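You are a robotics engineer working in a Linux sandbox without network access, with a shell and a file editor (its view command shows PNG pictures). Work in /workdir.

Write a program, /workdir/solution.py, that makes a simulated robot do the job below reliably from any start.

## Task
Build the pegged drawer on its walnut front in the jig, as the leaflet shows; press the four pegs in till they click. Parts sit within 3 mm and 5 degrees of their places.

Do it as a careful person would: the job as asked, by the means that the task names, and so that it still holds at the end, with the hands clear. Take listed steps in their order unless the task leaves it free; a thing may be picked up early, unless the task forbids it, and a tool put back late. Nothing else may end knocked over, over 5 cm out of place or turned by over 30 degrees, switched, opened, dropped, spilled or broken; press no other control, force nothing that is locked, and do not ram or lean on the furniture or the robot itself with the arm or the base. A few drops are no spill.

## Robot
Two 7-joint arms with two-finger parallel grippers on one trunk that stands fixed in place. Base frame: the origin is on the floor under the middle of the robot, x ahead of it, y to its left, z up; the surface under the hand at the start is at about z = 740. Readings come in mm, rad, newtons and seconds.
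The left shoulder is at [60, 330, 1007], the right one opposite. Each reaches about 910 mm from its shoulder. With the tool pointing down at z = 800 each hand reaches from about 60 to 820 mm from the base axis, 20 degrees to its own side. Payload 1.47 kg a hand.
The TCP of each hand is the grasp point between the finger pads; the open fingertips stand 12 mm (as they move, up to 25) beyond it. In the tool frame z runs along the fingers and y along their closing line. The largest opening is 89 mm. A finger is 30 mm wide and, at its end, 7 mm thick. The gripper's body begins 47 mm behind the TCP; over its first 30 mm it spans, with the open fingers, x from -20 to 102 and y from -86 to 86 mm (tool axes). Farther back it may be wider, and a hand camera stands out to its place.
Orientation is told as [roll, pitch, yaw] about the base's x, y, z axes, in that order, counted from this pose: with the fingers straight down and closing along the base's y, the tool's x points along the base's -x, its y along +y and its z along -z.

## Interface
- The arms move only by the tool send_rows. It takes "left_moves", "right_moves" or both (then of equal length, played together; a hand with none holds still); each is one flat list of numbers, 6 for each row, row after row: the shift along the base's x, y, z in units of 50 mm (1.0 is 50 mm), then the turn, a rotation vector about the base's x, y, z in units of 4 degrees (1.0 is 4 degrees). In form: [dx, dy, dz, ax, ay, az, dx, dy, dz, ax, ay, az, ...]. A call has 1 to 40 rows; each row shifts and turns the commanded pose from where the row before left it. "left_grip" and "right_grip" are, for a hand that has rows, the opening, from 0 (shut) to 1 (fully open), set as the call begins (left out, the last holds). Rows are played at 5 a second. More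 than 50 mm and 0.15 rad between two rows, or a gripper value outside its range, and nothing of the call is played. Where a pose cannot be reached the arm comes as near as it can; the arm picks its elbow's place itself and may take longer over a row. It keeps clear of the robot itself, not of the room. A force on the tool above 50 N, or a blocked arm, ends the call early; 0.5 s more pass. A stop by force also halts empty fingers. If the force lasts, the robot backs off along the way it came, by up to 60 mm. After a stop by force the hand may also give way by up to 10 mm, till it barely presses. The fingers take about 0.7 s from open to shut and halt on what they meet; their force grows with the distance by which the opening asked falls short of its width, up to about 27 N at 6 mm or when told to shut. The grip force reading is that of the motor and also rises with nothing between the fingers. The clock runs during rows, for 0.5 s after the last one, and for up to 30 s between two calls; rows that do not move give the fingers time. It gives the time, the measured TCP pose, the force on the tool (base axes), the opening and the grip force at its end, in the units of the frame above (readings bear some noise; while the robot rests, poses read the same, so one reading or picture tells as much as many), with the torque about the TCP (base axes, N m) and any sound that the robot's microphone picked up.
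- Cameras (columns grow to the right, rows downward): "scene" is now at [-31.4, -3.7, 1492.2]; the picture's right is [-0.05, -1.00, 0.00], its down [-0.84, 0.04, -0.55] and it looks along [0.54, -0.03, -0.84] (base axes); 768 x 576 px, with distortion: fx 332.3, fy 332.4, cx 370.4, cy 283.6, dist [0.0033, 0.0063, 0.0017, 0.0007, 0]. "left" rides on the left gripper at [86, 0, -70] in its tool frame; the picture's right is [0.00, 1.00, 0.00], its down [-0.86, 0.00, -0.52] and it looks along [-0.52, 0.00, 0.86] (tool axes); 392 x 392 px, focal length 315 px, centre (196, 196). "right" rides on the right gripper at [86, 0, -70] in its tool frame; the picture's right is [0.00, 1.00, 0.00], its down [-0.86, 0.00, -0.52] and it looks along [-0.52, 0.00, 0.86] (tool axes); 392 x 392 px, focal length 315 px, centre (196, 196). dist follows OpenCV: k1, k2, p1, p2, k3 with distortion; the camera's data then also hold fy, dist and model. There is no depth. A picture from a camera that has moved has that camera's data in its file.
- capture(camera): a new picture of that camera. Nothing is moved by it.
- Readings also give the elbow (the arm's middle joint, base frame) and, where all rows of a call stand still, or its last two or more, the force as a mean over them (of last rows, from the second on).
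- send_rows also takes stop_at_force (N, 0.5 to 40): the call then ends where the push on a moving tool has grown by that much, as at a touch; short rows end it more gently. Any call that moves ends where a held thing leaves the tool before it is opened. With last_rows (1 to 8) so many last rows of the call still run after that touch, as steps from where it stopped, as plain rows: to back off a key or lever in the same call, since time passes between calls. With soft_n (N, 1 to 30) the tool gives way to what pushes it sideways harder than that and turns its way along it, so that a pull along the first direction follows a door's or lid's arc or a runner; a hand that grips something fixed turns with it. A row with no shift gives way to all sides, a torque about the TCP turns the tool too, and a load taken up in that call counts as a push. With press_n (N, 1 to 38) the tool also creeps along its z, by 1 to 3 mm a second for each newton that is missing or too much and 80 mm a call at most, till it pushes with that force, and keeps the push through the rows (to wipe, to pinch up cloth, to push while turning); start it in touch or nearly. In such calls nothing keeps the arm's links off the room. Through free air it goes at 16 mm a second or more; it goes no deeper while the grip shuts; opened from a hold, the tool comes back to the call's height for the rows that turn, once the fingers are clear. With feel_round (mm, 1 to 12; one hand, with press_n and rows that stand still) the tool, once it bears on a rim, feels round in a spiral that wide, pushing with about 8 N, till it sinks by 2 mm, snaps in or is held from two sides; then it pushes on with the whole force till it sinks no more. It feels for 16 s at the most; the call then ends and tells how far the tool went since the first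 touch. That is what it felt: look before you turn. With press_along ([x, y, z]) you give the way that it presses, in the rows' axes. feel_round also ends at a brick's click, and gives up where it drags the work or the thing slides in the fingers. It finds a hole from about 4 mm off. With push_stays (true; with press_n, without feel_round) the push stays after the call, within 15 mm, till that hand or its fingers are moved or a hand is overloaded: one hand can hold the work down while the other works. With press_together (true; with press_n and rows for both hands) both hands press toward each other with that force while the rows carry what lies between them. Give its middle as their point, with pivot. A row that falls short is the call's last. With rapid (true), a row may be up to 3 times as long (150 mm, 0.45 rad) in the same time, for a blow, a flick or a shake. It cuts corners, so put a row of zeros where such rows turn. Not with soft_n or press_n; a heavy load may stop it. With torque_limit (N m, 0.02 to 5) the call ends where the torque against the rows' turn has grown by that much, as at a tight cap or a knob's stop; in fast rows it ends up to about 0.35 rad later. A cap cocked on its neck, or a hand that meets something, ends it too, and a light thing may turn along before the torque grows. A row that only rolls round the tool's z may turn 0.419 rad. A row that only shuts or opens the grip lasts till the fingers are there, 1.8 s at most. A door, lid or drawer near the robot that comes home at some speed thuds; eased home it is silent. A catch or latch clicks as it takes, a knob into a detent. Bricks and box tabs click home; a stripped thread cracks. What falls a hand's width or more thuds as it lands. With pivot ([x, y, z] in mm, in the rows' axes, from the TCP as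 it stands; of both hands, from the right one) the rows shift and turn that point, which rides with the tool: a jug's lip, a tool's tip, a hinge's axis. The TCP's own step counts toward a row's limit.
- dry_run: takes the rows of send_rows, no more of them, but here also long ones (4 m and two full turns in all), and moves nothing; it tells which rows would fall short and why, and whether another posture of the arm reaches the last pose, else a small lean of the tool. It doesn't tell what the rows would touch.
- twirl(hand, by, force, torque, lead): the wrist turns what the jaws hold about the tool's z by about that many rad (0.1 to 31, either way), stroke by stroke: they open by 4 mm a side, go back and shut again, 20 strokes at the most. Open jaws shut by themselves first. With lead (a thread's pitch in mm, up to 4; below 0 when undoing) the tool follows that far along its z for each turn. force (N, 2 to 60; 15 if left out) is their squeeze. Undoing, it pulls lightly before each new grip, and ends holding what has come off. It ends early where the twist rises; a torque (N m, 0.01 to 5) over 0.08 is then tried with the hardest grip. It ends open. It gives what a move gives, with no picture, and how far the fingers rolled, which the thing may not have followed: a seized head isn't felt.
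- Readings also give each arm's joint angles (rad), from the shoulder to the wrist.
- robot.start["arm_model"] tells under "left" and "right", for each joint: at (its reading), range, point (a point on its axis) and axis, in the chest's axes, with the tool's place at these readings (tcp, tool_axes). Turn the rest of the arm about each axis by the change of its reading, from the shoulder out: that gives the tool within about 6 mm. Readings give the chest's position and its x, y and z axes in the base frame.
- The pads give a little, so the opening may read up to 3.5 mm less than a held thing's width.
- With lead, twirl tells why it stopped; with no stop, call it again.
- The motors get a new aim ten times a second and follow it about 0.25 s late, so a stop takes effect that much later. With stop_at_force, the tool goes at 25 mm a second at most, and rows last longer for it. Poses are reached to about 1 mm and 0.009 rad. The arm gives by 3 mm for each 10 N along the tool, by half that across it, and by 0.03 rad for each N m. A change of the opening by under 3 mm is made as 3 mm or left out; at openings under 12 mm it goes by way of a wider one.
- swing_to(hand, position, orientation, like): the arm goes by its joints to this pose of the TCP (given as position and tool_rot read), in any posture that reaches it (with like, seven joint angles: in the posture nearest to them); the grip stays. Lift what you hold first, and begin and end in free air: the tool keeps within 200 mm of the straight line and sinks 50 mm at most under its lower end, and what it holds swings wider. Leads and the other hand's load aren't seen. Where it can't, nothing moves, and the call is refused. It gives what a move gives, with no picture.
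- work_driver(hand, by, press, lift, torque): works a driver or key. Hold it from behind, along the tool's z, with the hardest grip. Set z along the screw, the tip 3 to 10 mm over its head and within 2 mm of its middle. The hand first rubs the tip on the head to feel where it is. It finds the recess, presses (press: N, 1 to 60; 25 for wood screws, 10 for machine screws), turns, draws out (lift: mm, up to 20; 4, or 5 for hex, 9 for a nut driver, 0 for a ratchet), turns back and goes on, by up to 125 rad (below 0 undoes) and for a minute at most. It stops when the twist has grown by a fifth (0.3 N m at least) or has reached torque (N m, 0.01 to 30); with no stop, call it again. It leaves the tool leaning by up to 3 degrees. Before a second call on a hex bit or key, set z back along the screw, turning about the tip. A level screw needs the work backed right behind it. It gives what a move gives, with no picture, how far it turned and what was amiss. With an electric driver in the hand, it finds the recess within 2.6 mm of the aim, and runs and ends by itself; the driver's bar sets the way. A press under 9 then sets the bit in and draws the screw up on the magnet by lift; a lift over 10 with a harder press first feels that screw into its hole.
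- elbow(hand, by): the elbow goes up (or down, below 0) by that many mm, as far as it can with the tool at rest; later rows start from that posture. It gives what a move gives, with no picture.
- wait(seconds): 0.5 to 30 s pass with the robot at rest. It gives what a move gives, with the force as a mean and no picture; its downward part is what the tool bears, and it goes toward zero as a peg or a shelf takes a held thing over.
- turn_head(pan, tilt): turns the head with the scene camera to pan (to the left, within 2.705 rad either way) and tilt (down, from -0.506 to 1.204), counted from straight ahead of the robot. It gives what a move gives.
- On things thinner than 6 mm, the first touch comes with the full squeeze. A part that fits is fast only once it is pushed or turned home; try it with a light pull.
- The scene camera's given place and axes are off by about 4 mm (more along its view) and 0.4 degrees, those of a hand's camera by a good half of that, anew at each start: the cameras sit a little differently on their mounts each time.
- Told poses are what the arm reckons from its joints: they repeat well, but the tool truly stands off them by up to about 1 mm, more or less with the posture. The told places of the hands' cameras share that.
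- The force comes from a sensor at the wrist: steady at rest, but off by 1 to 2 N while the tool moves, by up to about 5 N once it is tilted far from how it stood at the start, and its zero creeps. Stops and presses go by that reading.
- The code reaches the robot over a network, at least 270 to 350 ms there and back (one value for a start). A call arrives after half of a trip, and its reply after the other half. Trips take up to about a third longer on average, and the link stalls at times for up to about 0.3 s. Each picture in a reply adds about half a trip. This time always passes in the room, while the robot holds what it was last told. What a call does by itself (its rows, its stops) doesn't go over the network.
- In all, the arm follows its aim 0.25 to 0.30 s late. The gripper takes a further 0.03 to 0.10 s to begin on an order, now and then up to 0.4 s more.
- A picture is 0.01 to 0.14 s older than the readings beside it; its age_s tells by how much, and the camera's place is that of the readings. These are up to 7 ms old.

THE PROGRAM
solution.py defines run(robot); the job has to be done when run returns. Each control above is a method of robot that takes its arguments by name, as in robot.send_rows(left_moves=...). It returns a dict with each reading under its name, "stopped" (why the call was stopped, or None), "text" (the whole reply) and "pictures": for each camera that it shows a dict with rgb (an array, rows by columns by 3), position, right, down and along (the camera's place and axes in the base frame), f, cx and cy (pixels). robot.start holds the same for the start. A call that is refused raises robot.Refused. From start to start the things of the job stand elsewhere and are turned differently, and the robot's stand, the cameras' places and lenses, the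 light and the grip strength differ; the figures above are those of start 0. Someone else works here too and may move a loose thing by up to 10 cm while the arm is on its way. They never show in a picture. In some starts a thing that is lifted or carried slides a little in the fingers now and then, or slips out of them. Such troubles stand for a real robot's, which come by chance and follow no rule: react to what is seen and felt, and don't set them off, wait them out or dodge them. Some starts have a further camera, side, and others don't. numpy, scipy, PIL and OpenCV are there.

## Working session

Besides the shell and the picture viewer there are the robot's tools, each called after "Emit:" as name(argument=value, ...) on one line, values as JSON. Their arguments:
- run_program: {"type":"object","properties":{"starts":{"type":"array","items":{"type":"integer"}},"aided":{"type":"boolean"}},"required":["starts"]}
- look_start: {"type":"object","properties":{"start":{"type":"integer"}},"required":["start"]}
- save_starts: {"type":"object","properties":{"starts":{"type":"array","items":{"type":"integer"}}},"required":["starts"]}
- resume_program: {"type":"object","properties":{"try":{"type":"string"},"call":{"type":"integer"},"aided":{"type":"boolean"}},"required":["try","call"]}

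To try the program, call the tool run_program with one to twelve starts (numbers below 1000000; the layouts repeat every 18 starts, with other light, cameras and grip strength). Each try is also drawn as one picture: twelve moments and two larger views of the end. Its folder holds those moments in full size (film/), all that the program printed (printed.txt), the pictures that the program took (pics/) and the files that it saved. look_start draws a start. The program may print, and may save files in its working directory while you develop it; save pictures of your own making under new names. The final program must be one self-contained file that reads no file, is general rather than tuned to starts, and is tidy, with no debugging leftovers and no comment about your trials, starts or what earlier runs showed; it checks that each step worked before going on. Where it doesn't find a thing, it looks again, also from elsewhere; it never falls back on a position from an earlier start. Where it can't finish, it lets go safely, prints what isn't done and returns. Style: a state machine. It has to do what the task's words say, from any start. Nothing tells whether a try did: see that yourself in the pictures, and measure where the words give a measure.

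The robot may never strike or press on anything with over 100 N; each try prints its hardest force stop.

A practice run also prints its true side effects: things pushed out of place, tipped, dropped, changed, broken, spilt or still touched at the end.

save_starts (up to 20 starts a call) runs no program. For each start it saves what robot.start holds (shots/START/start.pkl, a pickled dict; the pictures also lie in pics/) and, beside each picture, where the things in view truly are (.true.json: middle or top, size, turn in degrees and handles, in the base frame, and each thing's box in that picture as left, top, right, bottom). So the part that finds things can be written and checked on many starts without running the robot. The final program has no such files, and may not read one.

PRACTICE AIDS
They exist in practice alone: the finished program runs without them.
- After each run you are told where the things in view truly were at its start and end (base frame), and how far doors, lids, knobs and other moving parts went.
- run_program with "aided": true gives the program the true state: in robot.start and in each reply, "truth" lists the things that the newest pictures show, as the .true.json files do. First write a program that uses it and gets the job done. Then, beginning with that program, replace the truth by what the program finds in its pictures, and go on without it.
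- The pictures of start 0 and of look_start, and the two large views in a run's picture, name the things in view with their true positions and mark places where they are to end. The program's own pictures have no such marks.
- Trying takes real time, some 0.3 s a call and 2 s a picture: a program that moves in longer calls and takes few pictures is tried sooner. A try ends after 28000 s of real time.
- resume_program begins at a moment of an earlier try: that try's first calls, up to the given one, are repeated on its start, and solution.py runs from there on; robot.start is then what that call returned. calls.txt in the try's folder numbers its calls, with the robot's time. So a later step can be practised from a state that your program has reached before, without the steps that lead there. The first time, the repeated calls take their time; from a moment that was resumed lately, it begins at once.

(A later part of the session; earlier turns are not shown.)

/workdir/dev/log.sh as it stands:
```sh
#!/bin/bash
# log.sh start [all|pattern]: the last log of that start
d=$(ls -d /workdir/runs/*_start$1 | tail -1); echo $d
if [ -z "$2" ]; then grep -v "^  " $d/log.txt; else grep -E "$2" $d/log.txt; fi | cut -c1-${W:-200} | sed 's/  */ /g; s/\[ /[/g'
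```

```bash
cd /workdir && sed -n 1,330p src/f_job.py
```

```text
# ---------------------------------------------------------------- fitting the parts

class Grip:
    """A hold on a part. In the given frame the pads hold a point, the tool leans about its closing line,
    and the fingers' lowest corners reach that far below the point."""

    def __init__(self, cost, point, reach, yaw, lean, thickness, gap=10, frame=Pose()):
        pose = tool_at((0, 0, 0), yaw, lean * level(yaw + 90))
        across, _, along = -pose.R[2]
        inset = min(FINGER, reach / max(abs(across), 1e-6)) / 2
        pad = (np.sign(across) * (FINGER / 2 - inset), 0, fingertip(thickness) - (reach - inset * abs(across)) / along)
        self.pose = frame @ (pose + (point - pose(pad)))
        self.cost, self.thickness, self.opening = cost, thickness, thickness + 2 * gap


def slant(tool):
    """A cost for not pointing straight down."""
    tilt = angle_between(tool.R[:, 2], -Z)
    return tilt / 45 + (tilt / 45) ** 2 if tilt < 58 else np.inf


DITHER = [(0, 0), (0, 0), (0, 0), (1, 1), (-1, -1), (-1, 1), (1, -1), (2, 0), (-2, 0), (0, 2), (0, -2), (0, 0)]


class Fitting:
    """The work of putting one part in its place."""

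    lift = approach = None      # how far the part is lifted; from how far the fingers come
    hover = 30                  # how far over its place the part is first held
    spins = (0 * Z,)            # the turns that leave the part as it is
    lies = ()                   # the turns after which it can rest on the table
    holds = (0,)                # where along its length, from its middle, it may be held when it lies; the best first
    tips = ()                   # the turns from which it topples back, when it is let go on an edge
    gap = 9                     # how far the open fingers stand off it
    margin = 2                  # how far they keep off other things; this grows when they are blocked
    wobble = STANDING           # how far the part may be off where it stands
    heights = (0,)              # about how far over its place it may stick, and still be pressed home
    leans = 0                   # how far it may then lean
    loose = np.inf              # from this height on it is only caught on a rim, and can be lifted off

    def __init__(self, cell, part):
        self.cell, self.part = cell, part
        self.arm = self.grip = self.origin = self.watcher = self.post = None
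        self.done = False
        self.setbacks = 0
        self.tried = []         # an arm, a tool pose with which it has been at the part, and a cost for doing so again

    def reluctance(self, arm, tool):
        return sum(cost for other, pose, cost in self.tried if other is arm and tool.near(pose, 25, 35))

    def go_to(self, tool, approach, opening):
        """Bring the hand to the pose from which it approaches the part. If it cannot get there, that way is not tried again."""
        self.tried.append([self.arm, tool, np.inf])
        self.arm.travel(approach, opening)
        self.tried[-1][-1] = 4

    def burden(self, arm, poses, opening, limit, margin=0):
        """A cost for holding the tool at the poses, or infinity if it is impossible or above the limit."""
        if min(map(arm.chain.spare, poses)) < 12:
            return np.inf
        obstacles = self.cell.things([self.part]) + arm.other().parked + [Body('table', self.cell.table.shape, Pose((1 - margin) * Z))]
        room, strain = np.inf, 0.0
        for pose in poses:
            room = min(room, arm.room(pose, opening, obstacles) - margin)
            strain = max(strain, arm.chain.strain(pose) if room > -0.5 else np.inf)
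            if strain >= limit:
                return np.inf
        return strain + 2 / (room + 1)

    def plan(self, places=None):
        """Choose the hand and the grip that can take the part and bring it to the places; tells whether there is one."""
        part, screens = self.part, self.cell.things([self.part])
        spins, places = [Pose(R=turn(spin)) for spin in self.spins], places or self.places()
        best, least, skin = None, np.inf, part.skin()
        options = [(grip.cost + slant(part.pose @ grip.pose) + min(slant(places[0] @ spin @ grip.pose) for spin in spins), grip)
                   for grip in self.grips()]
        options = [(cost + norm(part.pose.p - arm.chain.shoulder) / 150 + self.reluctance(arm, part.pose @ grip.pose), arm, grip)
                   for cost, grip in options if cost < np.inf for arm in self.cell.arms]
        for cost, arm, grip in sorted(options, key=lambda option: option[0]):
            if cost >= least:
                break
            tool = part.pose @ grip.pose
            poses = [tool @ Pose(-share * self.approach * Z) for share in (0, 0.4, 1)] + [tool + self.lift * Z]
            cost += self.burden(arm, poses, grip.opening, least - cost, self.margin)
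            if cost < least:
                cost += 5 * max(0, 0.5 - arm.sight(poses[2], skin[norm(skin - tool.p) < 70], screens))
            for spin in spins if cost < least else ():
                tools = [place @ spin @ grip.pose for place in places]
                tools.append(min(tools, key=lambda pose: pose.p[2]) @ Pose(-self.approach * Z))
                total = cost + norm(tool.way_to(tools[0])[1]) / 360
                total += self.burden(arm, tools, grip.opening, least - total) if slant(tools[0]) < np.inf else np.inf
                if total < least:
                    best, least = (arm, grip, spin), total
        if best:
            self.arm, self.grip, spin = best
            part.pose, self.grip.pose = part.pose @ spin.inverse(), spin @ self.grip.pose
            note('plan', part.name, self.arm.name, least, self.grip.pose)
        return bool(best)

    def grips(self):
        """Grips across the part, from any face that is not turned down."""
        shape, pose, grips = self.part.shape, self.part.pose, []
        for along, up, way in itertools.product(range(3), range(3), (1, -1)):
            axes = np.eye(3)[along], np.cross(way * np.eye(3)[up], np.eye(3)[along]), way * np.eye(3)[up]
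            length, width, height = abs(np.array(axes)) @ (shape.high - shape.low)
            if along != up and width < 75 and way * pose.R[2, up] > -0.3:
                frame, reach = Pose((shape.low + shape.high) / 2, np.array(axes).T), min(height / 2, 15)
                holds = self.holds if length > 100 else (0,)
                grips += [Grip(abs(hold - holds[0]) / 15 + 1 - way * pose.R[2, up], (hold, 0, height / 2 - reach), reach - 1.2,
                               yaw, lean, width, self.gap, frame)
                          for hold in holds for yaw in (0, 180) for lean in span(60, 7.5)]
        return [grip for grip in grips if slant(pose @ grip.pose) < np.inf
                and shape.distance(grip.pose(gripper_points(grip.opening))).min() > 4]

    def resting_places(self):
        """Free poses on the table from which the part can be taken for fitting."""
        cell, part = self.cell, self.part
        others, spots = cell.things([part]), grid(cell.extent[0] + 40, cell.extent[1] - 40, 25)
        free = np.min([body.distance(spots + 5 * Z) for body in others], axis=0)
        costs = norm(spots - part.pose.p) / 400 + norm(spots - cell.front.pose.p) / 200 + 8 * np.exp(-free / (30 + part.size() / 2))
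        for _ in range(7):
            spot = spots[costs.argmin()]
            costs[norm(spots - spot) < 140] = np.inf
            for lie, yaw in itertools.product([part.pose.R, *map(turn, self.lies)], (0, 90, -90, 180, 45, -45, 135, -135)):
                laid = Body(part.name, part.shape, placed(spot, yaw) @ Pose(R=lie))
                laid.pose = rested(laid) + (spot - laid.middle()) * (1, 1, 0)
                if cell.on_table(laid.skin(), 12) and clearance(laid.skin(), others) > 15:
                    now, part.pose = part.pose, laid.pose
                    handy, part.pose = self.plan(), now
                    if handy:
                        yield laid

    def plan_shift(self):
        """Plan to lay the part down where it can be taken for fitting, or else to let it topple there; returns that pose, or None."""
        places = self.resting_places() if self.plan([self.part.pose]) else []
        for tips, places in zip(([0 * Z], self.tips), itertools.tee(places)):
            for laid in places:
                for target in (tipped(laid, tip) for tip in tips):
                    if self.plan([target, target + self.lift * Z]):
                        return target
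        return None

    def escapes(self):
        """The headings along which the part can slide to where it lies more freely, each with a cost and a length."""
        cell, others, skin = self.cell, self.cell.things([self.part]), self.part.pose(self.part.shape.skin(5))
        lengths = np.arange(0, 300, 6)
        for way in range(0, 360, 10):
            trail = skin + lengths[:, None, None] * level(way)
            low, high = (np.min([body.distance(trail + height * Z).min(1) for body in others], axis=0) for height in (0, 120))
            free = np.cumprod((low > min(low[0], 3) - 1.5 - np.minimum(lengths / 20, 2.5)) & [cell.on_table(points, 25) for points in trail])
            costs = np.where(free * (lengths > 25), 60 / (low.clip(0) + 5) + 150 / (high.clip(0) + 15) + lengths / 40, np.inf)
            if costs.min() < np.inf:
                yield way, costs.min(), min(lengths[costs.argmin()], 50 + self.part.size() / 4)

    def nudge(self):
        """Push the part along the table with shut fingers, away from what keeps them from gripping it."""
        cell, part, options = self.cell, self.part, []
        skin = part.pose(part.shape.skin(3))
        floor = skin[:, 2].min()
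        tilts = [0 * Z] + [size * level(way) for size in (18, 35) for way in range(0, 360, 90)]
        for way, cost, length in self.escapes():
            frame = placed(np.append(part.middle()[:2], floor + 1.5), way)
            ahead, across, _ = frame.local(skin[skin[:, 2] < floor + 15]).T
            for twist, tilt, aside in itertools.product((0, 90, 180, 270), tilts, (0, 4, -4, 10, -10)):
                tool = tool_at((0, 0, 0), twist, tilt)
                points = tool(gripper_points(0))
                tip = points[points[:, 2] < points[:, 2].min() + 6]
                met = abs(across - aside) < np.ptp(tip[:, 1]) / 2
                if met.any():
                    reach = points[points[:, 2] < tip[:, 2].min() + 14, 0].max()
                    tool = frame @ (tool + (ahead[met].min() - 4 - reach, aside - tip[:, 1].mean(), -tip[:, 2].min()))
                    poses = [tool + 30 * Z] + [tool + share * (length + 4) * level(way) for share in np.linspace(0, 1, 7)]
                    price = cost + abs(aside) / 8 + 20 / np.ptp(tip[:, 1]) + norm(tilt) / 20
                    options += [(price + norm(tool.p - arm.chain.shoulder) / 150 + self.reluctance(arm, tool), arm, poses) for arm in cell.arms]
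        self.arm, (above, start, *_, end) = self.easiest(options, f'neither hand can get at the {part.name} as it lies')
        self.go_to(start, above, 0)
        if not self.arm.feel(start, 4, 4) or self.arm.pose().near(start, 2.5, 2):
            self.arm.feel(end, 8, 4)
        self.arm.line(self.arm.aim + 30 * Z + 3 * unit(start.p - end.p), 8)

    def easiest(self, options, excuse):
        """Of options (cost, arm, poses) for shut fingers, the arm and the poses of the best that is possible."""
        best, least = None, np.inf
        for cost, arm, poses in sorted(options, key=lambda option: option[0]):
            if cost < least:
                cost += self.burden(arm, poses, 0, least - cost)
            if cost < least:
                best, least = (arm, poses), cost
        if best is None:
            raise Trouble(excuse)
        return best

    def watch(self):
        """Put the other hand where its camera sees the joint while the part is brought to it."""
        other, (points, cost, distance) = self.arm.other(), self.sight()
        if self.watcher is other and other.pose().near(self.post, 3, 2):
            return
        poses = self.places() + ([] if self.arm.load else [self.part.pose + self.lift * Z])
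        ahead = [body for pose in poses for body in self.arm.bodies(pose @ self.grip.pose, self.grip.opening)]
        ahead += [Body('path', self.part.shape, pose) for pose in poses]
        marks = np.vstack([point + 12 * np.vstack([np.eye(3), -np.eye(3)[:2]]) + 3 * Z for point in points])
        self.watcher = None
        try:
            self.post = other.viewpoint(np.mean(points, axis=0), distance, cost, ahead, marks)
            other.travel(self.post, OPEN)
            self.watcher = other
        except Trouble as trouble:
            note('no watcher', trouble)
            other.park()

    def confirm(self, view):
        """Fit the part again where it waits to be taken; tells whether it is there, as far as the view can show that."""
        cell, part, before = self.cell, self.part, self.part.pose
        if len(outline(view, part, cell.things())[0]) < 25:
            return True
        if part.upright() and part.shape is not BACK:
            cell.refit([view], part, 3, 1, self.wobble)
        else:
            cell.refit_lying([view], part, 4)
        return part.pose.near(before, 8, 12) and cell.credible([view], part, 0.45 if part.shape is PEG else 0.62)

    def locate(self):
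        """Look for the part all over the table, the more closely the more setbacks it has had."""
        self.cell.locate(self.part, 1 + self.setbacks // 3)

    def find_in_stand(self, stand, slot):
        """Look for the part in its stand, and else all over the table."""
        last, self.part.pose = self.part.pose, stand.pose @ slot
        if not (last and last.near(self.part.pose, 90, 180) and self.confirm(self.cell.view_stand(stand))):
            self.part.pose = last
            self.locate()

    def seen_in_place(self, views, heights):
        """Whether the views show the part in its place, or stuck at about one of the heights over it."""
        cell, part, last, fits = self.cell, self.part, self.part.pose, []
        for height in heights if views else ():
            part.pose = self.place() + height * Z
            if len(heights) > 1:
                search(views, [part], cell.things(), self.rim(), {2: (2 + heights[1] / 2, 0.7), 3: (self.leans, 3), 4: (self.leans, 3)})
            freedom = {body: (body.pose, FIXED if body is cell.front else STANDING) for body in [part, *self.partners()]}
            adjust(views, freedom, cell.things())
            above = np.clip(part.pose.p[2] - self.place().p[2], 0, 1.15 * heights[-1])
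            if part.pose.near(self.place() + above * Z, 2.5, 3 + self.leans * (above > 14)) and cell.credible(views, part, 0.5):
                fits.append((support(views, part, cell.things()), part.pose))
        part.pose = max(fits, key=lambda fit: fit[0])[1] if fits else last
        note('fitted', cell, views)
        note('in place', part.name, [round(fit[0]) for fit in fits], self.place().inverse() @ part.pose)
        return bool(fits)

    def look_at_place(self):
        """Pictures of the part's place, from beyond where the part may stick out of it."""
        part, last = self.part, self.part.pose
        part.pose = self.place() + self.heights[-1] * Z
        try:
            return self.cell.look_round(self.place()((part.shape.high[2] - 2) * Z), 150 + 0.6 * part.size())
        finally:
            part.pose = last

    def found_in_place(self):
        """Look whether a part that has left the fingers near its place has gone in there."""
        last = self.part.pose
        near = self.origin and last and norm((last.p - self.place().p)[:2]) < 40
        return bool(near) and self.seen_in_place(self.look_at_place(), self.heights)

    def caught(self):
        return self.part.pose.p[2] > self.place().p[2] + self.loose

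    def take(self):
        """Grip the part as planned, after a last look at it from just above, and lift it."""
        arm, part, grip = self.arm, self.part, self.grip
        approach = grip.pose @ Pose(-self.approach * Z)
        self.go_to(part.pose @ grip.pose, part.pose @ approach, grip.opening)
        if not self.confirm(arm.look()):
            raise Trouble(f'the {part.name} is not where it was')
        self.origin, goal = part.pose, part.pose @ grip.pose
        arm.line(part.pose @ approach)
        blocked = arm.feel(goal, 6, 4) and not arm.pose().near(goal, 2.5, 2)
        if blocked or not -3.5 < arm.shut() - grip.thickness < max(1.7, grip.thickness / 10):
            self.margin = min(self.margin + 2 * blocked, 4)
            self.let_go()
            raise Trouble(f'the fingers missed the {part.name}')
        tool = arm.pose()
        part.pose = tool @ Pose((goal.local(tool.p) * (-1, 0, -1))) @ grip.pose.inverse()
        arm.hold(part)
        arm.line(tool + self.lift * Z, 8)

    def measure(self, key, slid=False):
        """See how the part sits in the fingers, most exactly near its key point."""
        self.cell.measure(self.arm, self.partners(), self.watcher, self.part.pose(key), slid)

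    def bring(self, pose, key):
        """Carry the part over the pose given by the function, see how it hangs, and come down to just above."""
        arm = self.arm
        arm.travel(arm.carrying(pose() + (self.hover + 15 * bool(self.setbacks)) * Z))
        self.watch()
        self.measure(key, slid=True)
        if norm((self.part.pose(key) - pose()(key))[:2]) > 4:
            arm.line(arm.carrying(pose() + 0.6 * self.hover * Z), 8)
        arm.settle(arm.carrying(pose() + 4 * Z))
        self.measure(key)

    def enter(self, pose, key, depth, dither=(0.3, 0.3)):
        """Lower the key point by depth below the pose where it meets the rim; if it catches, lift, aim anew and retry."""
        arm = self.arm
        for offset in DITHER:
            shift = self.cell.front.pose.R @ np.append(np.multiply(offset, dither), 0)
            arm.settle(arm.carrying(pose() + shift + 2.5 * Z))
            arm.send(arm.steps(arm.carrying(pose() + shift - depth * Z)))
            self.measure(key)
            miss = self.part.pose(key) - pose()(key)
            note('enter', self.part.name, miss, arm.read('wrist_force'))
            if miss[2] < -0.55 * depth:
                return
            arm.send(arm.steps(arm.aim + (depth + 2.5) * Z))
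            self.measure(key)
        raise Trouble(f'the {self.part.name} does not go in')

    def let_go(self):
        arm = self.arm
        arm.open(self.grip.opening)
        arm.line(arm.pose() @ Pose(-self.approach * Z), 10)

    def put_down(self, pose):
        """Set the held part down softly at that pose and let go; draw well back from one that is to topple."""
        arm = self.arm
        arm.travel(arm.carrying(pose + self.lift * Z))
        arm.feel(arm.carrying(pose - 2 * Z), 4)
        self.let_go()
```

```bash
cd /workdir && sed -n 331,700p src/f_job.py; cat src/g_run.py
```

```text
        if not pose.near(rested(self.part), np.inf, 10 + 200 / self.part.size()):
            arm.glide(arm.aim @ Pose(-self.part.size() / 2 * Z))

    def push(self, forces):
        """Press the part's top down with shut fingers; tells whether it snapped home or got there."""
        top, home = (pose(self.part.shape.high * Z) for pose in (self.part.pose, self.place()))
        options = []
        for arm, lean, twist in itertools.product(self.cell.arms, (0, 10, -10, 20, -20), span(180, 30)):
            tool = Grip(0, top, 0, tilt_and_yaw(arm.pose())[1] + twist, lean, 0).pose
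            options.append((abs(lean) / 3 + abs(twist) / 90 + 2.5 * (arm is not self.arm), arm, [tool + 15 * Z, tool + (home - top)]))
        self.arm, (above, _) = self.easiest(options, f'neither hand can get at the {self.part.name} to press it')
        arm, contact = self.arm, above.local(top + 15 * Z)
        arm.travel(above, 0)
        snapped, left = False, -np.inf
        if arm.feel(above + (home[2] - top[2] - 21) * Z, 4, 3):
            snapped = arm.press(contact, forces, home - 3 * Z)
            left = arm.pose()(contact)[2] - home[2]
        arm.send(arm.straight(arm.aim + 30 * Z, 10))
        arm.aim = arm.pose()
        note('pushed', self.part.name, snapped, left)
        return -4 < left < (2.5 if snapped else self.proud)

    def press(self):
        """Most parts need no pressing."""

    def sits(self):
        """Whether the hands' cameras show the part in its place, as they stand or else from better places."""
        views = [arm.look() for arm in self.cell.arms if not arm.pose().near(arm.home, 5, 5)]
        return self.seen_in_place(views, (0,)) or self.seen_in_place(self.look_at_place(), (0,))


class SideFitting(Fitting):
    lift, approach = 55, 55
    lies, tips, holds = (90 * X, -90 * X), (45 * Z, -45 * Z), (45, 60, 30, 15, 0)

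    def __init__(self, cell, way):
        super().__init__(cell, cell.sides[way])
        self.way = way

    def place(self):
        return self.cell.front.pose @ Pose((5, self.way * PITCH, -HOUSING_DEPTH))

    def places(self):
        return [self.place(), self.place() + (HOUSING_DEPTH + self.hover) * Z]

    def partners(self):
        return [self.cell.front]

    def find(self):
        self.find_in_stand(self.cell.side_stand, SIDE_SLOTS[self.way])

    def grips(self):
        deep = [Grip(-2, (0, 0, SHOULDER - 25), 15, yaw, lean, 15) for yaw in (0, 180) for lean in span(40, 10)]
        return deep + super().grips()

    def sight(self):
        return [self.place()(HOUSING_DEPTH * Z)], from_direction(raised_direction(125 * self.arm.other().way, 36)), 190

    def seat(self):
        arm, foot = self.arm, np.zeros(3)
        self.bring(lambda: self.place() + HOUSING_DEPTH * Z, foot)
        arm.settle(arm.carrying(self.place() + (HOUSING_DEPTH + 3) * Z))
        arm.feel(arm.carrying(self.place() - 2 * Z), 5)
        if self.part.pose.p[2] > self.place().p[2] + 3:
            arm.feel_round(3, 10)
        self.measure(foot)
        note('side', self.place().inverse() @ self.part.pose)
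        if self.part.pose.p[2] > self.place().p[2] + 2.5:
            raise Trouble(f'the {self.part.name} does not go into its housing')
        self.let_go()


class BackFitting(Fitting):
    lift, approach = 30, 45
    lies, tips = (0 * X,), (45 * Y, -45 * Y, 78 * X, -78 * X)
    holds = (0, 10, -10, 20, -20, 30, -30, 45, -45, 60, -60, 102, -102)

    def __init__(self, cell):
        super().__init__(cell, cell.back)

    def shoulder(self, way):
        """The point of a side that the middle of the back's housing comes to rest on."""
        return self.cell.sides[way].pose((-8, 0, SHOULDER))

    def place(self):
        left, right = self.shoulder(1), self.shoulder(-1)
        return placed((left + right) / 2 + 10 * Z, heading(left - right) - 90)

    def places(self):
        return [self.place(), self.place() + (5 + self.hover) * Z]

    def partners(self):
        return [self.cell.front, *self.cell.sides.values()]

    def find(self):
        if self.setbacks or not self.part.pose:
            self.locate()

    def sight(self):
        return [self.place()((-35, way * PITCH, -10)) for way in (1, -1)], from_direction(raised_direction(180, 35)), 260

    def seat(self):
        """One housing goes onto its side first; that end then steers the other. Last, the holes are lined up."""
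        arm, first = self.arm, self.arm.other().way
        short = -1.5 * self.cell.front.pose.R[:, 0]

        def key(way):
            return np.array([0, way * PITCH, -15])

        def entry(way, roll):
            pose = self.place().turned(self.cell.front.pose.R @ (-first * roll, 0, 0))
            return pose + (self.shoulder(way) + short - pose(key(way)))

        self.bring(lambda: entry(first, 2.0), key(first))
        self.enter(lambda: entry(first, 2.0), key(first), 3.5, (0, 0.3))
        for offset in DITHER:
            shift = 0.3 * offset[1] * self.cell.front.pose.R[:, 1]
            arm.send(arm.steps(arm.carrying(entry(-first, 1.7) + shift + 2.5 * Z)))
            arm.send(arm.steps(arm.carrying(entry(-first, 0) + shift - 3.8 * Z), 1.5))
            self.measure(key(-first))
            miss = self.part.pose(key(-first)) - self.shoulder(-first)
            note('second end', miss, self.part.pose(key(first)) - self.shoulder(first), arm.read('wrist_force'))
            if miss[2] < -2:
                break
        else:
            raise Trouble('the back does not go onto the second side')
        beyond = 0.3
        for _ in range(6):
            for height in (2.5, -1):
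                arm.send(arm.steps(arm.carrying(self.place() @ Pose((beyond, 0, height))), 1.7))
            self.measure(np.zeros(3))
            gap = -min(self.place().local(self.part.pose(key(way)))[0] for way in (1, -1))
            note('gap', gap, beyond)
            if gap < 0.6:
                break
            beyond += 0.4 * gap
        else:
            raise Trouble('the back does not come into line with the sides')
        self.let_go()


class PegFitting(Fitting):
    lift, approach, hover = 40, 30, 20
    spins = [spin * Z for spin in range(0, 360, 30)]
    lies, heights, leans, gap, margin = (90 * Y,), (0, 7, 14, 21), 9, 6.5, 0
    wobble = np.array([1, 1, 0.4, 1, 1, 0.01])
    proud, loose = 0.3, 15.5

    def __init__(self, cell, peg, way, row):
        super().__init__(cell, peg)
        self.way, self.row = way, row

    def rim(self):
        """The mouth of the back's hole."""
        return self.cell.back.pose @ Pose((self.row + 3, self.way * PITCH, 0))

    def socket(self):
        """The mouth of the side's hole under it."""
        return self.cell.sides[self.way].pose((self.row - 5, 0, SHOULDER))

    def place(self):
        return self.rim() @ Pose(-PEG_SHANK * Z)

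    def places(self):
        return [self.rim() - 11 * Z, self.rim() + self.hover * Z]

    def partners(self):
        return [self.cell.front, *self.cell.sides.values(), self.cell.back]

    def find(self):
        """Take the pegs of the rack first, but none from a slot where that has failed; they are all alike."""
        cell, last = self.cell, self.part.pose
        slots = [slot for slot in RACK_SLOTS[::-self.way]
                 if all(norm(tool(20 * Z) - cell.rack.pose(slot(33 * Z))) > 17 for _, tool, _ in self.tried)]
        cell.view_rack([self.part] + [peg for peg in cell.pegs if peg is not self.part and not peg.rest], slots)
        if not self.part.pose:
            self.part.pose = last
            self.locate()

    def grips(self):
        """By the head. To shift a peg that lies against something, also nearer to its tip, or by its ends."""
        pose, head = self.part.pose, np.array([0, 0, 33])
        if self.part.upright():
            return [Grip(0, head, 6.7, yaw, lean, 13, self.gap) for yaw in range(0, 360, 30) for lean in span(30, 15)]
        frame, reach = pose.inverse() @ placed(pose(head), heading(pose.R[:, 2])), min(5.8, pose(head)[2] - TABLE - 1.3)
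        grips = [Grip(0, 0 * X, reach, yaw, lean, 13, self.gap, frame) for yaw in (0, 180) for lean in span(60, 10)]
        grips += [Grip(2, -12 * X, reach, yaw, 0, 13, self.gap, frame) for yaw in (0, 180)]
        return grips + [Grip(2 + abs(aside) / 12, (-14, aside, 0), reach, yaw + twist, 0, PEG_LENGTH, self.gap, frame)
                        for aside in span(12, 4) for yaw in (90, -90) for twist in span(6, 6) if abs(pose.R[2, 2]) < 0.3]

    def sight(self):
        closing = (self.rim() @ self.grip.pose).R[:, 1]

        def cost(pose, direction):
            return abs(angle_between(direction, Z) - 60) / 15 + abs(abs(wrap(2 * (heading(direction) - heading(closing)))) / 2 - 55) / 25
        return [self.rim().p], cost, 170

    def seat(self):
        """The peg goes through the back and draws it into line with the side. If the fingers have room, they push it on till it holds."""
        arm, peg, tip = self.arm, self.part, np.zeros(3)
        self.bring(self.rim, tip)
        self.enter(self.rim, tip, 4)
        socket = self.socket()
        way = np.append((socket - self.rim().p)[:2], socket[2] - peg.pose.p[2])
        meeting, room = arm.aim + way, clearance(arm.pose()(gripper_points(arm.load_width)), self.partners()) + way[2] - 1
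        if room < 4.5:
            arm.feel(meeting - room * Z, 5)
            note('socket shallow', room)
            return self.let_go()
        for offset in DITHER[2:8]:
            aside = np.append(np.multiply(offset, 0.7), 0)
            arm.send(arm.steps(meeting + aside + 3 * Z))
            arm.feel(meeting + aside - 4.5 * Z, 5)
            if peg.pose.p[2] > socket[2] - 3.5:
                arm.press(arm.grasp.p, (7, 11, 15), np.append(peg.pose.p[:2], socket[2] - 4))
            note('socket', peg.pose.p - socket, socket - self.rim().p, room)
            if peg.pose.p[2] < socket[2] - 2.5:
                break
        self.let_go()

    def press(self):
        if not self.push(range(8, 39, 5)):
            raise Trouble('the peg does not click home')


class BottomFitting(Fitting):
    lift, approach = 45, 50
    spins = (0 * Z, 180 * Z, 180 * X, 180 * Y)
    holds, gap, heights = (0, 20, -20, 40, -40, 60, -60, 75, -75), 10, range(0, 161, 32)
    wobble = STANDING * (1, 1, 1, 0.3, 3, 1)
    proud, loose = 2.5, 30

    def __init__(self, cell):
        super().__init__(cell, cell.bottom)

    def place(self):
        return self.cell.front.pose @ Pose((29, 0, 83))

    def slot(self, way):
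        """The middle of a groove's mouth, as deep in as the bottom reaches."""
        return self.cell.sides[way].pose((24, -2 * way, 171))

    def rim(self):
        left, right = self.slot(1), self.slot(-1)
        return placed((left + right) / 2 + 89 * Z, heading(left - right) - 90)

    def places(self):
        return [self.rim(), self.rim() + (self.hover + 5) * Z, self.place() + 35 * Z]

    def partners(self):
        return [self.cell.front, *self.cell.sides.values(), self.cell.back]

    def find(self):
        self.find_in_stand(self.cell.bottom_stand, BOTTOM_SLOT)

    def sight(self):
        way = self.arm.other().way
        return [self.slot(way)], from_direction(raised_direction(135 * way, 40)), 200

    def seat(self):
        """One corner goes into its groove first, then the other; the bottom slides the last bit by itself."""
        arm, first = self.arm, self.arm.other().way

        def key(way):
            return np.array([0, way * 105.5, -89])

        def entry():
            pose = self.rim().turned(self.cell.front.pose.R @ (-first * 2.0, 0, 0))
            return pose + (self.slot(first) - first * 1.0 * self.cell.front.pose.R[:, 1] - pose(key(first)))

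        self.bring(entry, key(first))
        self.enter(entry, key(first), 4, (0.3, 0))
        for offset in DITHER:
            shift = 0.3 * offset[0] * self.cell.front.pose.R[:, 0]
            touched = arm.feel(arm.carrying(self.rim() + shift - 7 * Z), 4)
            self.measure(key(-first))
            miss = self.part.pose(key(-first)) - self.slot(-first)
            note('second corner', touched, miss, self.part.pose(key(first)) - self.slot(first))
            if miss[2] < -5:
                break
            arm.line(arm.carrying(entry() - 4 * Z), 3)
        else:
            raise Trouble('the bottom does not go into the second groove')
        arm.feel(arm.carrying(self.place() + 28 * Z), 6, 4)
        self.measure(np.zeros(3))
        if self.part.pose.p[2] > self.place().p[2] + 50:
            raise Trouble('the bottom sticks in the grooves')
        self.let_go()

    def press(self):
        if not self.push((6, 11)):
            raise Trouble('the bottom does not go all the way down')


# ---------------------------------------------------------------- the state machine

class State(enum.Enum):
    SURVEY = enum.auto()    # find the fixtures and calibrate the cameras
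    CHOOSE = enum.auto()    # pick the leaflet's next step
    FIND = enum.auto()      # measure where its part is
    SHIFT = enum.auto()     # lay a part that lies awkwardly down elsewhere, or push it there
    TAKE = enum.auto()
    SEAT = enum.auto()
    PRESS = enum.auto()
    CHECK = enum.auto()
    RECOVER = enum.auto()   # get clear after a trouble and decide where to go on
    FINISH = enum.auto()    # let go, park the arms and report
    END = enum.auto()


class Job:
    """Each state is a method that does its step and names the next state."""

    PATIENCE = 14   # setbacks with one part before giving up

    def __init__(self, robot):
        self.cell = cell = Cell(robot)
        holes = itertools.product(PEG_ROWS, (-1, 1))
        self.fittings = [SideFitting(cell, -1), SideFitting(cell, 1), BackFitting(cell),
                         *(PegFitting(cell, peg, way, row) for peg, (row, way) in zip(cell.pegs, holes)), BottomFitting(cell)]
        self.fitting = self.fittings[0]
        self.failed = None

    def run(self):
        state = State.SURVEY
        while state is not State.END:
            try:
                state = getattr(self, state.name.lower())()
            except (Trouble, self.cell.robot.Refused) as trouble:
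                print(f'{state.name.lower()}: {trouble}')
                note('TROUBLE', trouble)
                self.fitting.setbacks += 1
                self.failed = self.failed if state is State.RECOVER else state
                state = State.RECOVER
            if state in (State.RECOVER, State.SHIFT) and self.fitting.setbacks > self.PATIENCE:
                state = State.FINISH

    def survey(self):
        cell = self.cell
        cell.survey()
        cell.calibrate()
        cell.align_head()
        cell.view_rack(cell.pegs, RACK_SLOTS)
        cell.view_stand(cell.bottom_stand)
        cell.locate(cell.back)
        return State.CHOOSE

    def choose(self):
        for self.fitting in self.fittings:
            if not self.fitting.done:
                return State.FIND
        return State.FINISH

    def find(self):
        fitting = self.fitting
        if fitting.found_in_place():
            return State.TAKE if self.failed is State.PRESS and fitting.caught() and fitting.plan() else State.PRESS
        fitting.find()
        return State.TAKE if fitting.plan() else State.SHIFT

    def shift(self):
        fitting = self.fitting
        target = fitting.plan_shift()
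        if target:
            fitting.take()
            fitting.put_down(target)
        else:
            fitting.nudge()
        fitting.setbacks += 1
        return State.FIND

    def take(self):
        self.fitting.watcher = None
        self.fitting.watch()
        self.fitting.take()
        return State.SEAT

    def seat(self):
        self.fitting.seat()
        return State.PRESS

    def press(self):
        self.fitting.press()
        return State.CHECK

    def check(self):
        fitting = self.fitting
        if not fitting.sits():
            raise Trouble(f'the {fitting.part.name} does not sit right')
        fitting.done, fitting.part.rest = True, fitting.part.pose
        return State.CHOOSE

    def recover(self):
        """Lift the hand clear. A held part is tried again, or now and then put back to be gripped anew."""
        fitting, arm = self.fitting, self.fitting.arm
        if self.failed is State.SURVEY:
            return State.SURVEY
        if arm and arm.pose().p[2] < 1000:
            arm.feel(arm.aim + 20 * Z, 10, 4)
        if arm and arm.load:
            if self.failed is not State.SHIFT and fitting.setbacks % 3:
                return State.SEAT
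            fitting.put_down(fitting.origin)
        return State.FIND

    def finish(self):
        for arm in self.cell.arms:
            try:
                if arm.load:
                    self.fitting.put_down(self.fitting.origin)
                arm.park()
            except (Trouble, self.cell.robot.Refused) as trouble:
                print(f'finish: {trouble}')
        missing = [fitting.part.name for fitting in self.fittings if not fitting.done]
        print(f'Not done: {", ".join(missing)}.' if missing else 'The drawer is built.')
        return State.END


def run(robot):
    Job(robot).run()
```

```bash
cd /workdir && rm -rf runs/043_start132 runs/044_start132 runs/045_start132 runs/046_start132; ls runs/042_start132 | head; ls runs/042_start132/pics | head -5; cat dev/lib.py; cat dev/pic.py; grep -n "LEAFLET" src/*.py; W=170 dev/log.sh 132 | head -40
```

```text
calls.txt
film
film.png
log.txt
pics
pics.pkl
printed.txt
solution.py
stuck.pkl
000_left.json
000_left.png
000_right.json
000_right.png
000_scene.json
import sys,pickle,glob,json,os
exec(''.join(open(f).read() for f in sorted(glob.glob('/workdir/src/[a-z]_*.py'))))
np.set_printoptions(precision=2,suppress=True,linewidth=170)
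def tool_of(read,h): return Pose(read[h+'_position'],Rotation.from_euler('xyz',read[h+'_tool_rot']).as_matrix()@np.diag([-1.,1,-1]))
def mkview(d,mount=None):
    scr=[]
    for h in('left','right'):
        bx=gripper_boxes(d['read'][h+'_width'])
        scr+=[Body('g',Block(b),tool_of(d['read'],h)) for b in (bx[:-1] if h==d['cam'] else bx)]
    return View(d['pic'],mount,scr)
def draw(view,bodies,others=(),s=2,crop=None,gamma=0.75,flip=True):
    im=(255*(view.image[:,:,::-1]/255)**gamma).astype(np.uint8)
    im=cv2.resize(im,None,fx=s,fy=s,interpolation=cv2.INTER_CUBIC)
    for b in bodies:
        P,T=outline(view,b,list(bodies)+list(others))
        if not len(P): continue
        n,o,c=edge_offsets(view,P,T,1.5)
        for q,oo in zip(view.project(P),o):
            col=(255,0,0) if np.isnan(oo) else (0,255,0) if abs(oo)<0.5 else (0,0,255)
            cv2.circle(im,tuple(np.round(((q+0.5)*s-0.5)*16).astype(int)),10,col,-1,cv2.LINE_AA,4)
    if crop is not None:
        c,h=crop; c=(view.project(c)*s).astype(int); im=cv2.getRectSubPix(im,(2*h,2*h),tuple(map(float,c)))
    return im[::-1,::-1].copy() if flip and view.size[0]==392 else im
def tile(ims,cols,out='/workdir/tmp/m.png'):
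    H=max(i.shape[0] for i in ims);W=max(i.shape[1] for i in ims)
    ims=[cv2.copyMakeBorder(i,0,H-i.shape[0],0,W-i.shape[1],0) for i in ims]
    while len(ims)%cols: ims.append(ims[0]*0)
    cv2.imwrite(out,np.vstack([np.hstack(ims[i:i+cols]) for i in range(0,len(ims),cols)]))
def show(p): return np.r_[p.p,turn_of(p.R)]
def edge_stats(views,body,others=(),minn=12):
    """mean offset of each straight edge, as mm along the two axes across it (least squares over the views)"""
    acc={}
    for view in views:
        P,T=outline(view,body,others)
        if not len(P): continue
        n,o,c=edge_offsets(view,P,T,2)
        L=body.pose.local(P); Tl=T@body.pose.R
        pull=np.stack([((view.project(P+0.5*a)-view.project(P-0.5*a))*n).sum(1) for a in body.pose.R.T],1)
        for l,t,oo,g in zip(L,Tl,o,pull):
            k=np.argmax(abs(t))
            if abs(t[k])<0.9999 or np.isnan(oo): continue
            key=('xyz'[k],)+tuple(float(round(l[j],1)) for j in range(3) if j!=k)
            acc.setdefault(key,[]).append((np.delete(g,k),oo))
    for key,v in sorted(acc.items()):
        if len(v)<minn: continue
        A=np.array([a for a,_ in v]);b=np.array([a for _,a in v]); w=np.ones(len(b))
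        for _ in range(4):
            x=np.linalg.solve(A.T*w@A+np.eye(2)*0.05*len(b),A.T*w@b); w=1/(1+((b-A@x)/0.4)**2)
        print(key,len(v),x,'rms %.2f'%np.median(abs(b-A@x)))
def note(*a):
    if a[0]=='mask': a[1].mask=a[2]
SH={'front':FRONT,'left side':SIDES[1],'right side':SIDES[-1],'back':BACK,'bottom':BOTTOM,'peg':PEG,'side stand':SIDE_STAND,'bottom stand':BOTTOM_STAND,'rack':RACK,'leaflet':LEAFLET}
def lastrun(start): return sorted(glob.glob('/workdir/runs/*_start%d'%start))[-1]
def load(start): return pickle.load(open((lastrun(start) if isinstance(start,int) else start)+'/pics.pkl','rb'))
def _all(c): return [c.front, c.side_stand, c.bottom_stand, c.rack, c.leaflet, *c.parts()]
def _P(x): return x and Pose(*x)
def cell_of(d):
    class Rb: start=d['start']
    c=Cell(Rb()); c.reading=d['read']; c.extent=d['extent']; c.head_mount=_P(d['mounts'][2])
    for b,p in zip(_all(c),d['poses']): b.pose=_P(p)
    for m,l,mt in zip(c.arms,d['load'],d['mounts']):
        m.aim=m.pose(); m.mount=_P(mt)
        if l: m.load,m.grasp,m.load_width=_all(c)[l[0]],_P(l[1]),l[2]
    return c
def view_of(d,c=None):
    c=c or cell_of(d)
    if d['cam']=='scene': return View(d['pic'],c.head_mount,[b for a in c.arms for b in a.bodies()])
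    a=c.arms[d['cam']=='right']; v=View(d['pic'],a.mount,a.hull()[:-1]+a.other().bodies())
    if d.get('slack') is not None: v.place(v.told,d['slack'])
    return v
def stuck(start,i=-1):
    d=pickle.load(open((lastrun(start) if isinstance(start,int) else start)+'/stuck.pkl','rb'))[i]; c=cell_of(d)
    return c,c.arms[d['arm']=='right'],Pose(*d['goal'])
def why(arm,poses,surface=None):
    q=arm.joints(); obs=arm.obstacles(); surface=arm.surface() if surface is None else surface
    for p in poses:
        q=arm.chain.solve(p,q)
        if q is None: print(p.p,'no ik',arm.chain.spare(p)); return
        ce,ra=arm.chain.links(q)
        print(p.p,q,min((round((b.distance(p(surface))).min(),1),b.name) for b in obs),min((round((b.distance(ce)-ra).min(),1),b.name) for b in obs))
def cmap(v):
    m=colour_maps(v); pal={'mat':(0,120,0),'grey':(200,200,200),'maple':(0,220,255),'walnut':(0,60,190),'red':(255,0,255)}
    return np.uint8(sum(m[k][...,None]*np.array(c) for k,c in pal.items()).clip(0,255))
def pairs(P,kind=None):
    """indices (holder, watcher) of the in-hand measurements, with a flag for the first of a part"""
    out=[]; last=None
    for i,d in enumerate(P):
        if d['cam']=='scene': continue
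        l=d['load'][d['cam']=='right']
        if l and (kind is None or kind(l[0])):
            w=i+1 if i+1<len(P) and P[i+1]['cam']!=d['cam'] and abs(P[i+1]['read']['clock']-d['read']['clock'])<0.01 else None
            out.append((i,w,l[0]!=last)); last=l[0]
    return out
"""pic.py start i j k ... [s=scale] [raw] [cols=n]: pictures of the last run with the model as it stood at the next picture or stuck"""
exec(open('/workdir/dev/lib.py').read())
a=sys.argv[1:]; P=load(int(a[0]) if a[0].isdigit() else '/workdir/runs/'+a[0]); opt=dict(x.split('=') for x in a[1:] if '=' in x); ims=[]
for i in [int(x) for x in a[1:] if x.lstrip('-').isdigit()]:
    d=P[i]; c=cell_of(d); v=view_of(d,c); B=c.things()
    im=draw(v,[] if 'raw' in a else [b for b in B if b.name not in('arm base','prop','rail','jig','leaflet')],B,s=float(opt.get('s',1.5)))
    cv2.putText(im,'%d %s'%(i%len(P),d['cam']),(4,14),0,0.5,(255,255,255)); ims.append(im)
tile(ims,int(opt.get('cols',min(len(ims),2 if len(ims)<5 else 3))))
src/a_geometry.py:293:LEAFLET = Block((0, 4, -210, 210, 0, 306))
src/a_geometry.py:295:LEAFLET_PROP = Block((110, 193, -210, 210, 0, 190))
src/c_finding.py:126:LEAFLET_LEAN = Pose(R=turn(30 * Y))
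src/c_finding.py:131:    'leaflet': [(LEAFLET, LEAFLET_LEAN, 'grey')],
src/e_cell.py:31:        self.rack, self.leaflet = Body('rack', RACK), Body('leaflet', LEAFLET)
src/e_cell.py:47:            bodies.append(Body('prop', LEAFLET_PROP, self.leaflet.pose @ LEAFLET_LEAN.inverse()))
src/e_cell.py:258:            self.leaflet.pose = found['leaflet'] @ LEAFLET_LEAN
/workdir/runs/042_start132
spot jig [428.3 54.67 740. 0. 0. 0. ] 0.75
spot bottom stand [468.3 -255.33 740. 0. 0. 0. ] 0.90
spot side stand [468.3 339.67 740. 0. 0. 0. ] 0.91
spot leaflet [805.3 -355.33 740. 0. 0. 24. ] 0.79
spot rack [328.3 339.67 740. 0. 0. 0. ] 0.85
refit leaflet [869.94 -274.83 739.99 -3.97 29.82 14.8 ] 0.26 158
calibrated left [429.35 49.64 770.44 0.03 0.01 -0.12] [0.17 -0.15 2.25 -0.16 0.07 0.15] 0.92
calibrated right [430.22 50.43 770.49 0.03 0.01 -0.25] [0.25 -0.89 -1.69 -0.14 0.14 0.32] 0.92
head [6.49 -3.75 0.85 0.15 -0.01 0.06]
refit leaflet [893.83 -280.22 739.99 -3.75 29.84 13.99] 0.30 165
refit rack [329.22 330.56 740. -0. 0. -0.22] 0.86 432
refit bottom stand [478.03 -258.97 740. -0. 0. -0.24] 0.61 233
blob back [302.87 -72.98 740. ]
refit back [299.05 -74.2 739.73 19.31 -178.95 0.11] 0.73 410
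refit back [299.05 -74.14 739.49 19.31 -178.94 0.21] 0.73 415
credible back 0.73 415 1.00 0.00
refit back [299.07 -74.19 754.9 -0.02 -0.16 -167.69] 1.00 323
refit back [299.05 -74.17 754.82 -0.03 -0.3 -167.7 ] 1.00 322
credible back 1.00 322 0.98 0.01
refit back [299.08 -74.25 754.82 -0.09 0.01 12.32] 0.88 322
refit back [299.06 -74.09 754.67 -0.17 0.02 12.32] 0.88 323
credible back 0.88 323 0.98 0.01
refit back [299.12 -74.29 739.85 178.9 19.29 -0.01] 0.68 419
refit back [299.11 -74.31 739.74 178.84 19.28 -0.02] 0.67 419
credible back 0.67 419 1.00 0.00
lies back [193, 157]
lies [299.05 -74.17 754.82 -0.03 -0.3 -167.7 ]
refit side stand [463.84 330.11 740.01 -0. 0. -0.23] 0.86 247
refit right side [463.78 294.91 745.95 -0.03 -0.02 -0.4 ] 0.90 337
credible right side 0.90 337 0.98 0.00
plan right side left 1.79 [0. 0. 145.61 180. -0. 0. ]
refit right side [464.63 294.38 745.67 0.05 -0.3 0.03] 0.95 241
credible right side 0.95 241 1.00 0.00
measure right side [434.11 -57.16 802.08 0.07 -0.02 -0.11] 2 in hand moved [1.03 0.82 1.12 0.3 -0.14 -0.13]
credible right side 0.91 529 1.00 0.00
measure right side [433.57 -58.11 774.25 -0.37 -0.01 -0.06] 1 in hand moved [-0.49 -0.28 -0.73 -0.1 -0.05 0.1 ]
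credible right side 0.90 565 1.00 0.00
measure right side [434.6 -57.33 760.8 0.22 -0.14 -0.12] 1 in hand moved [0.37 0.02 -0.25 0.02 -0.19 -0.06]
credible right side 0.93 535 1.00 0.00
```

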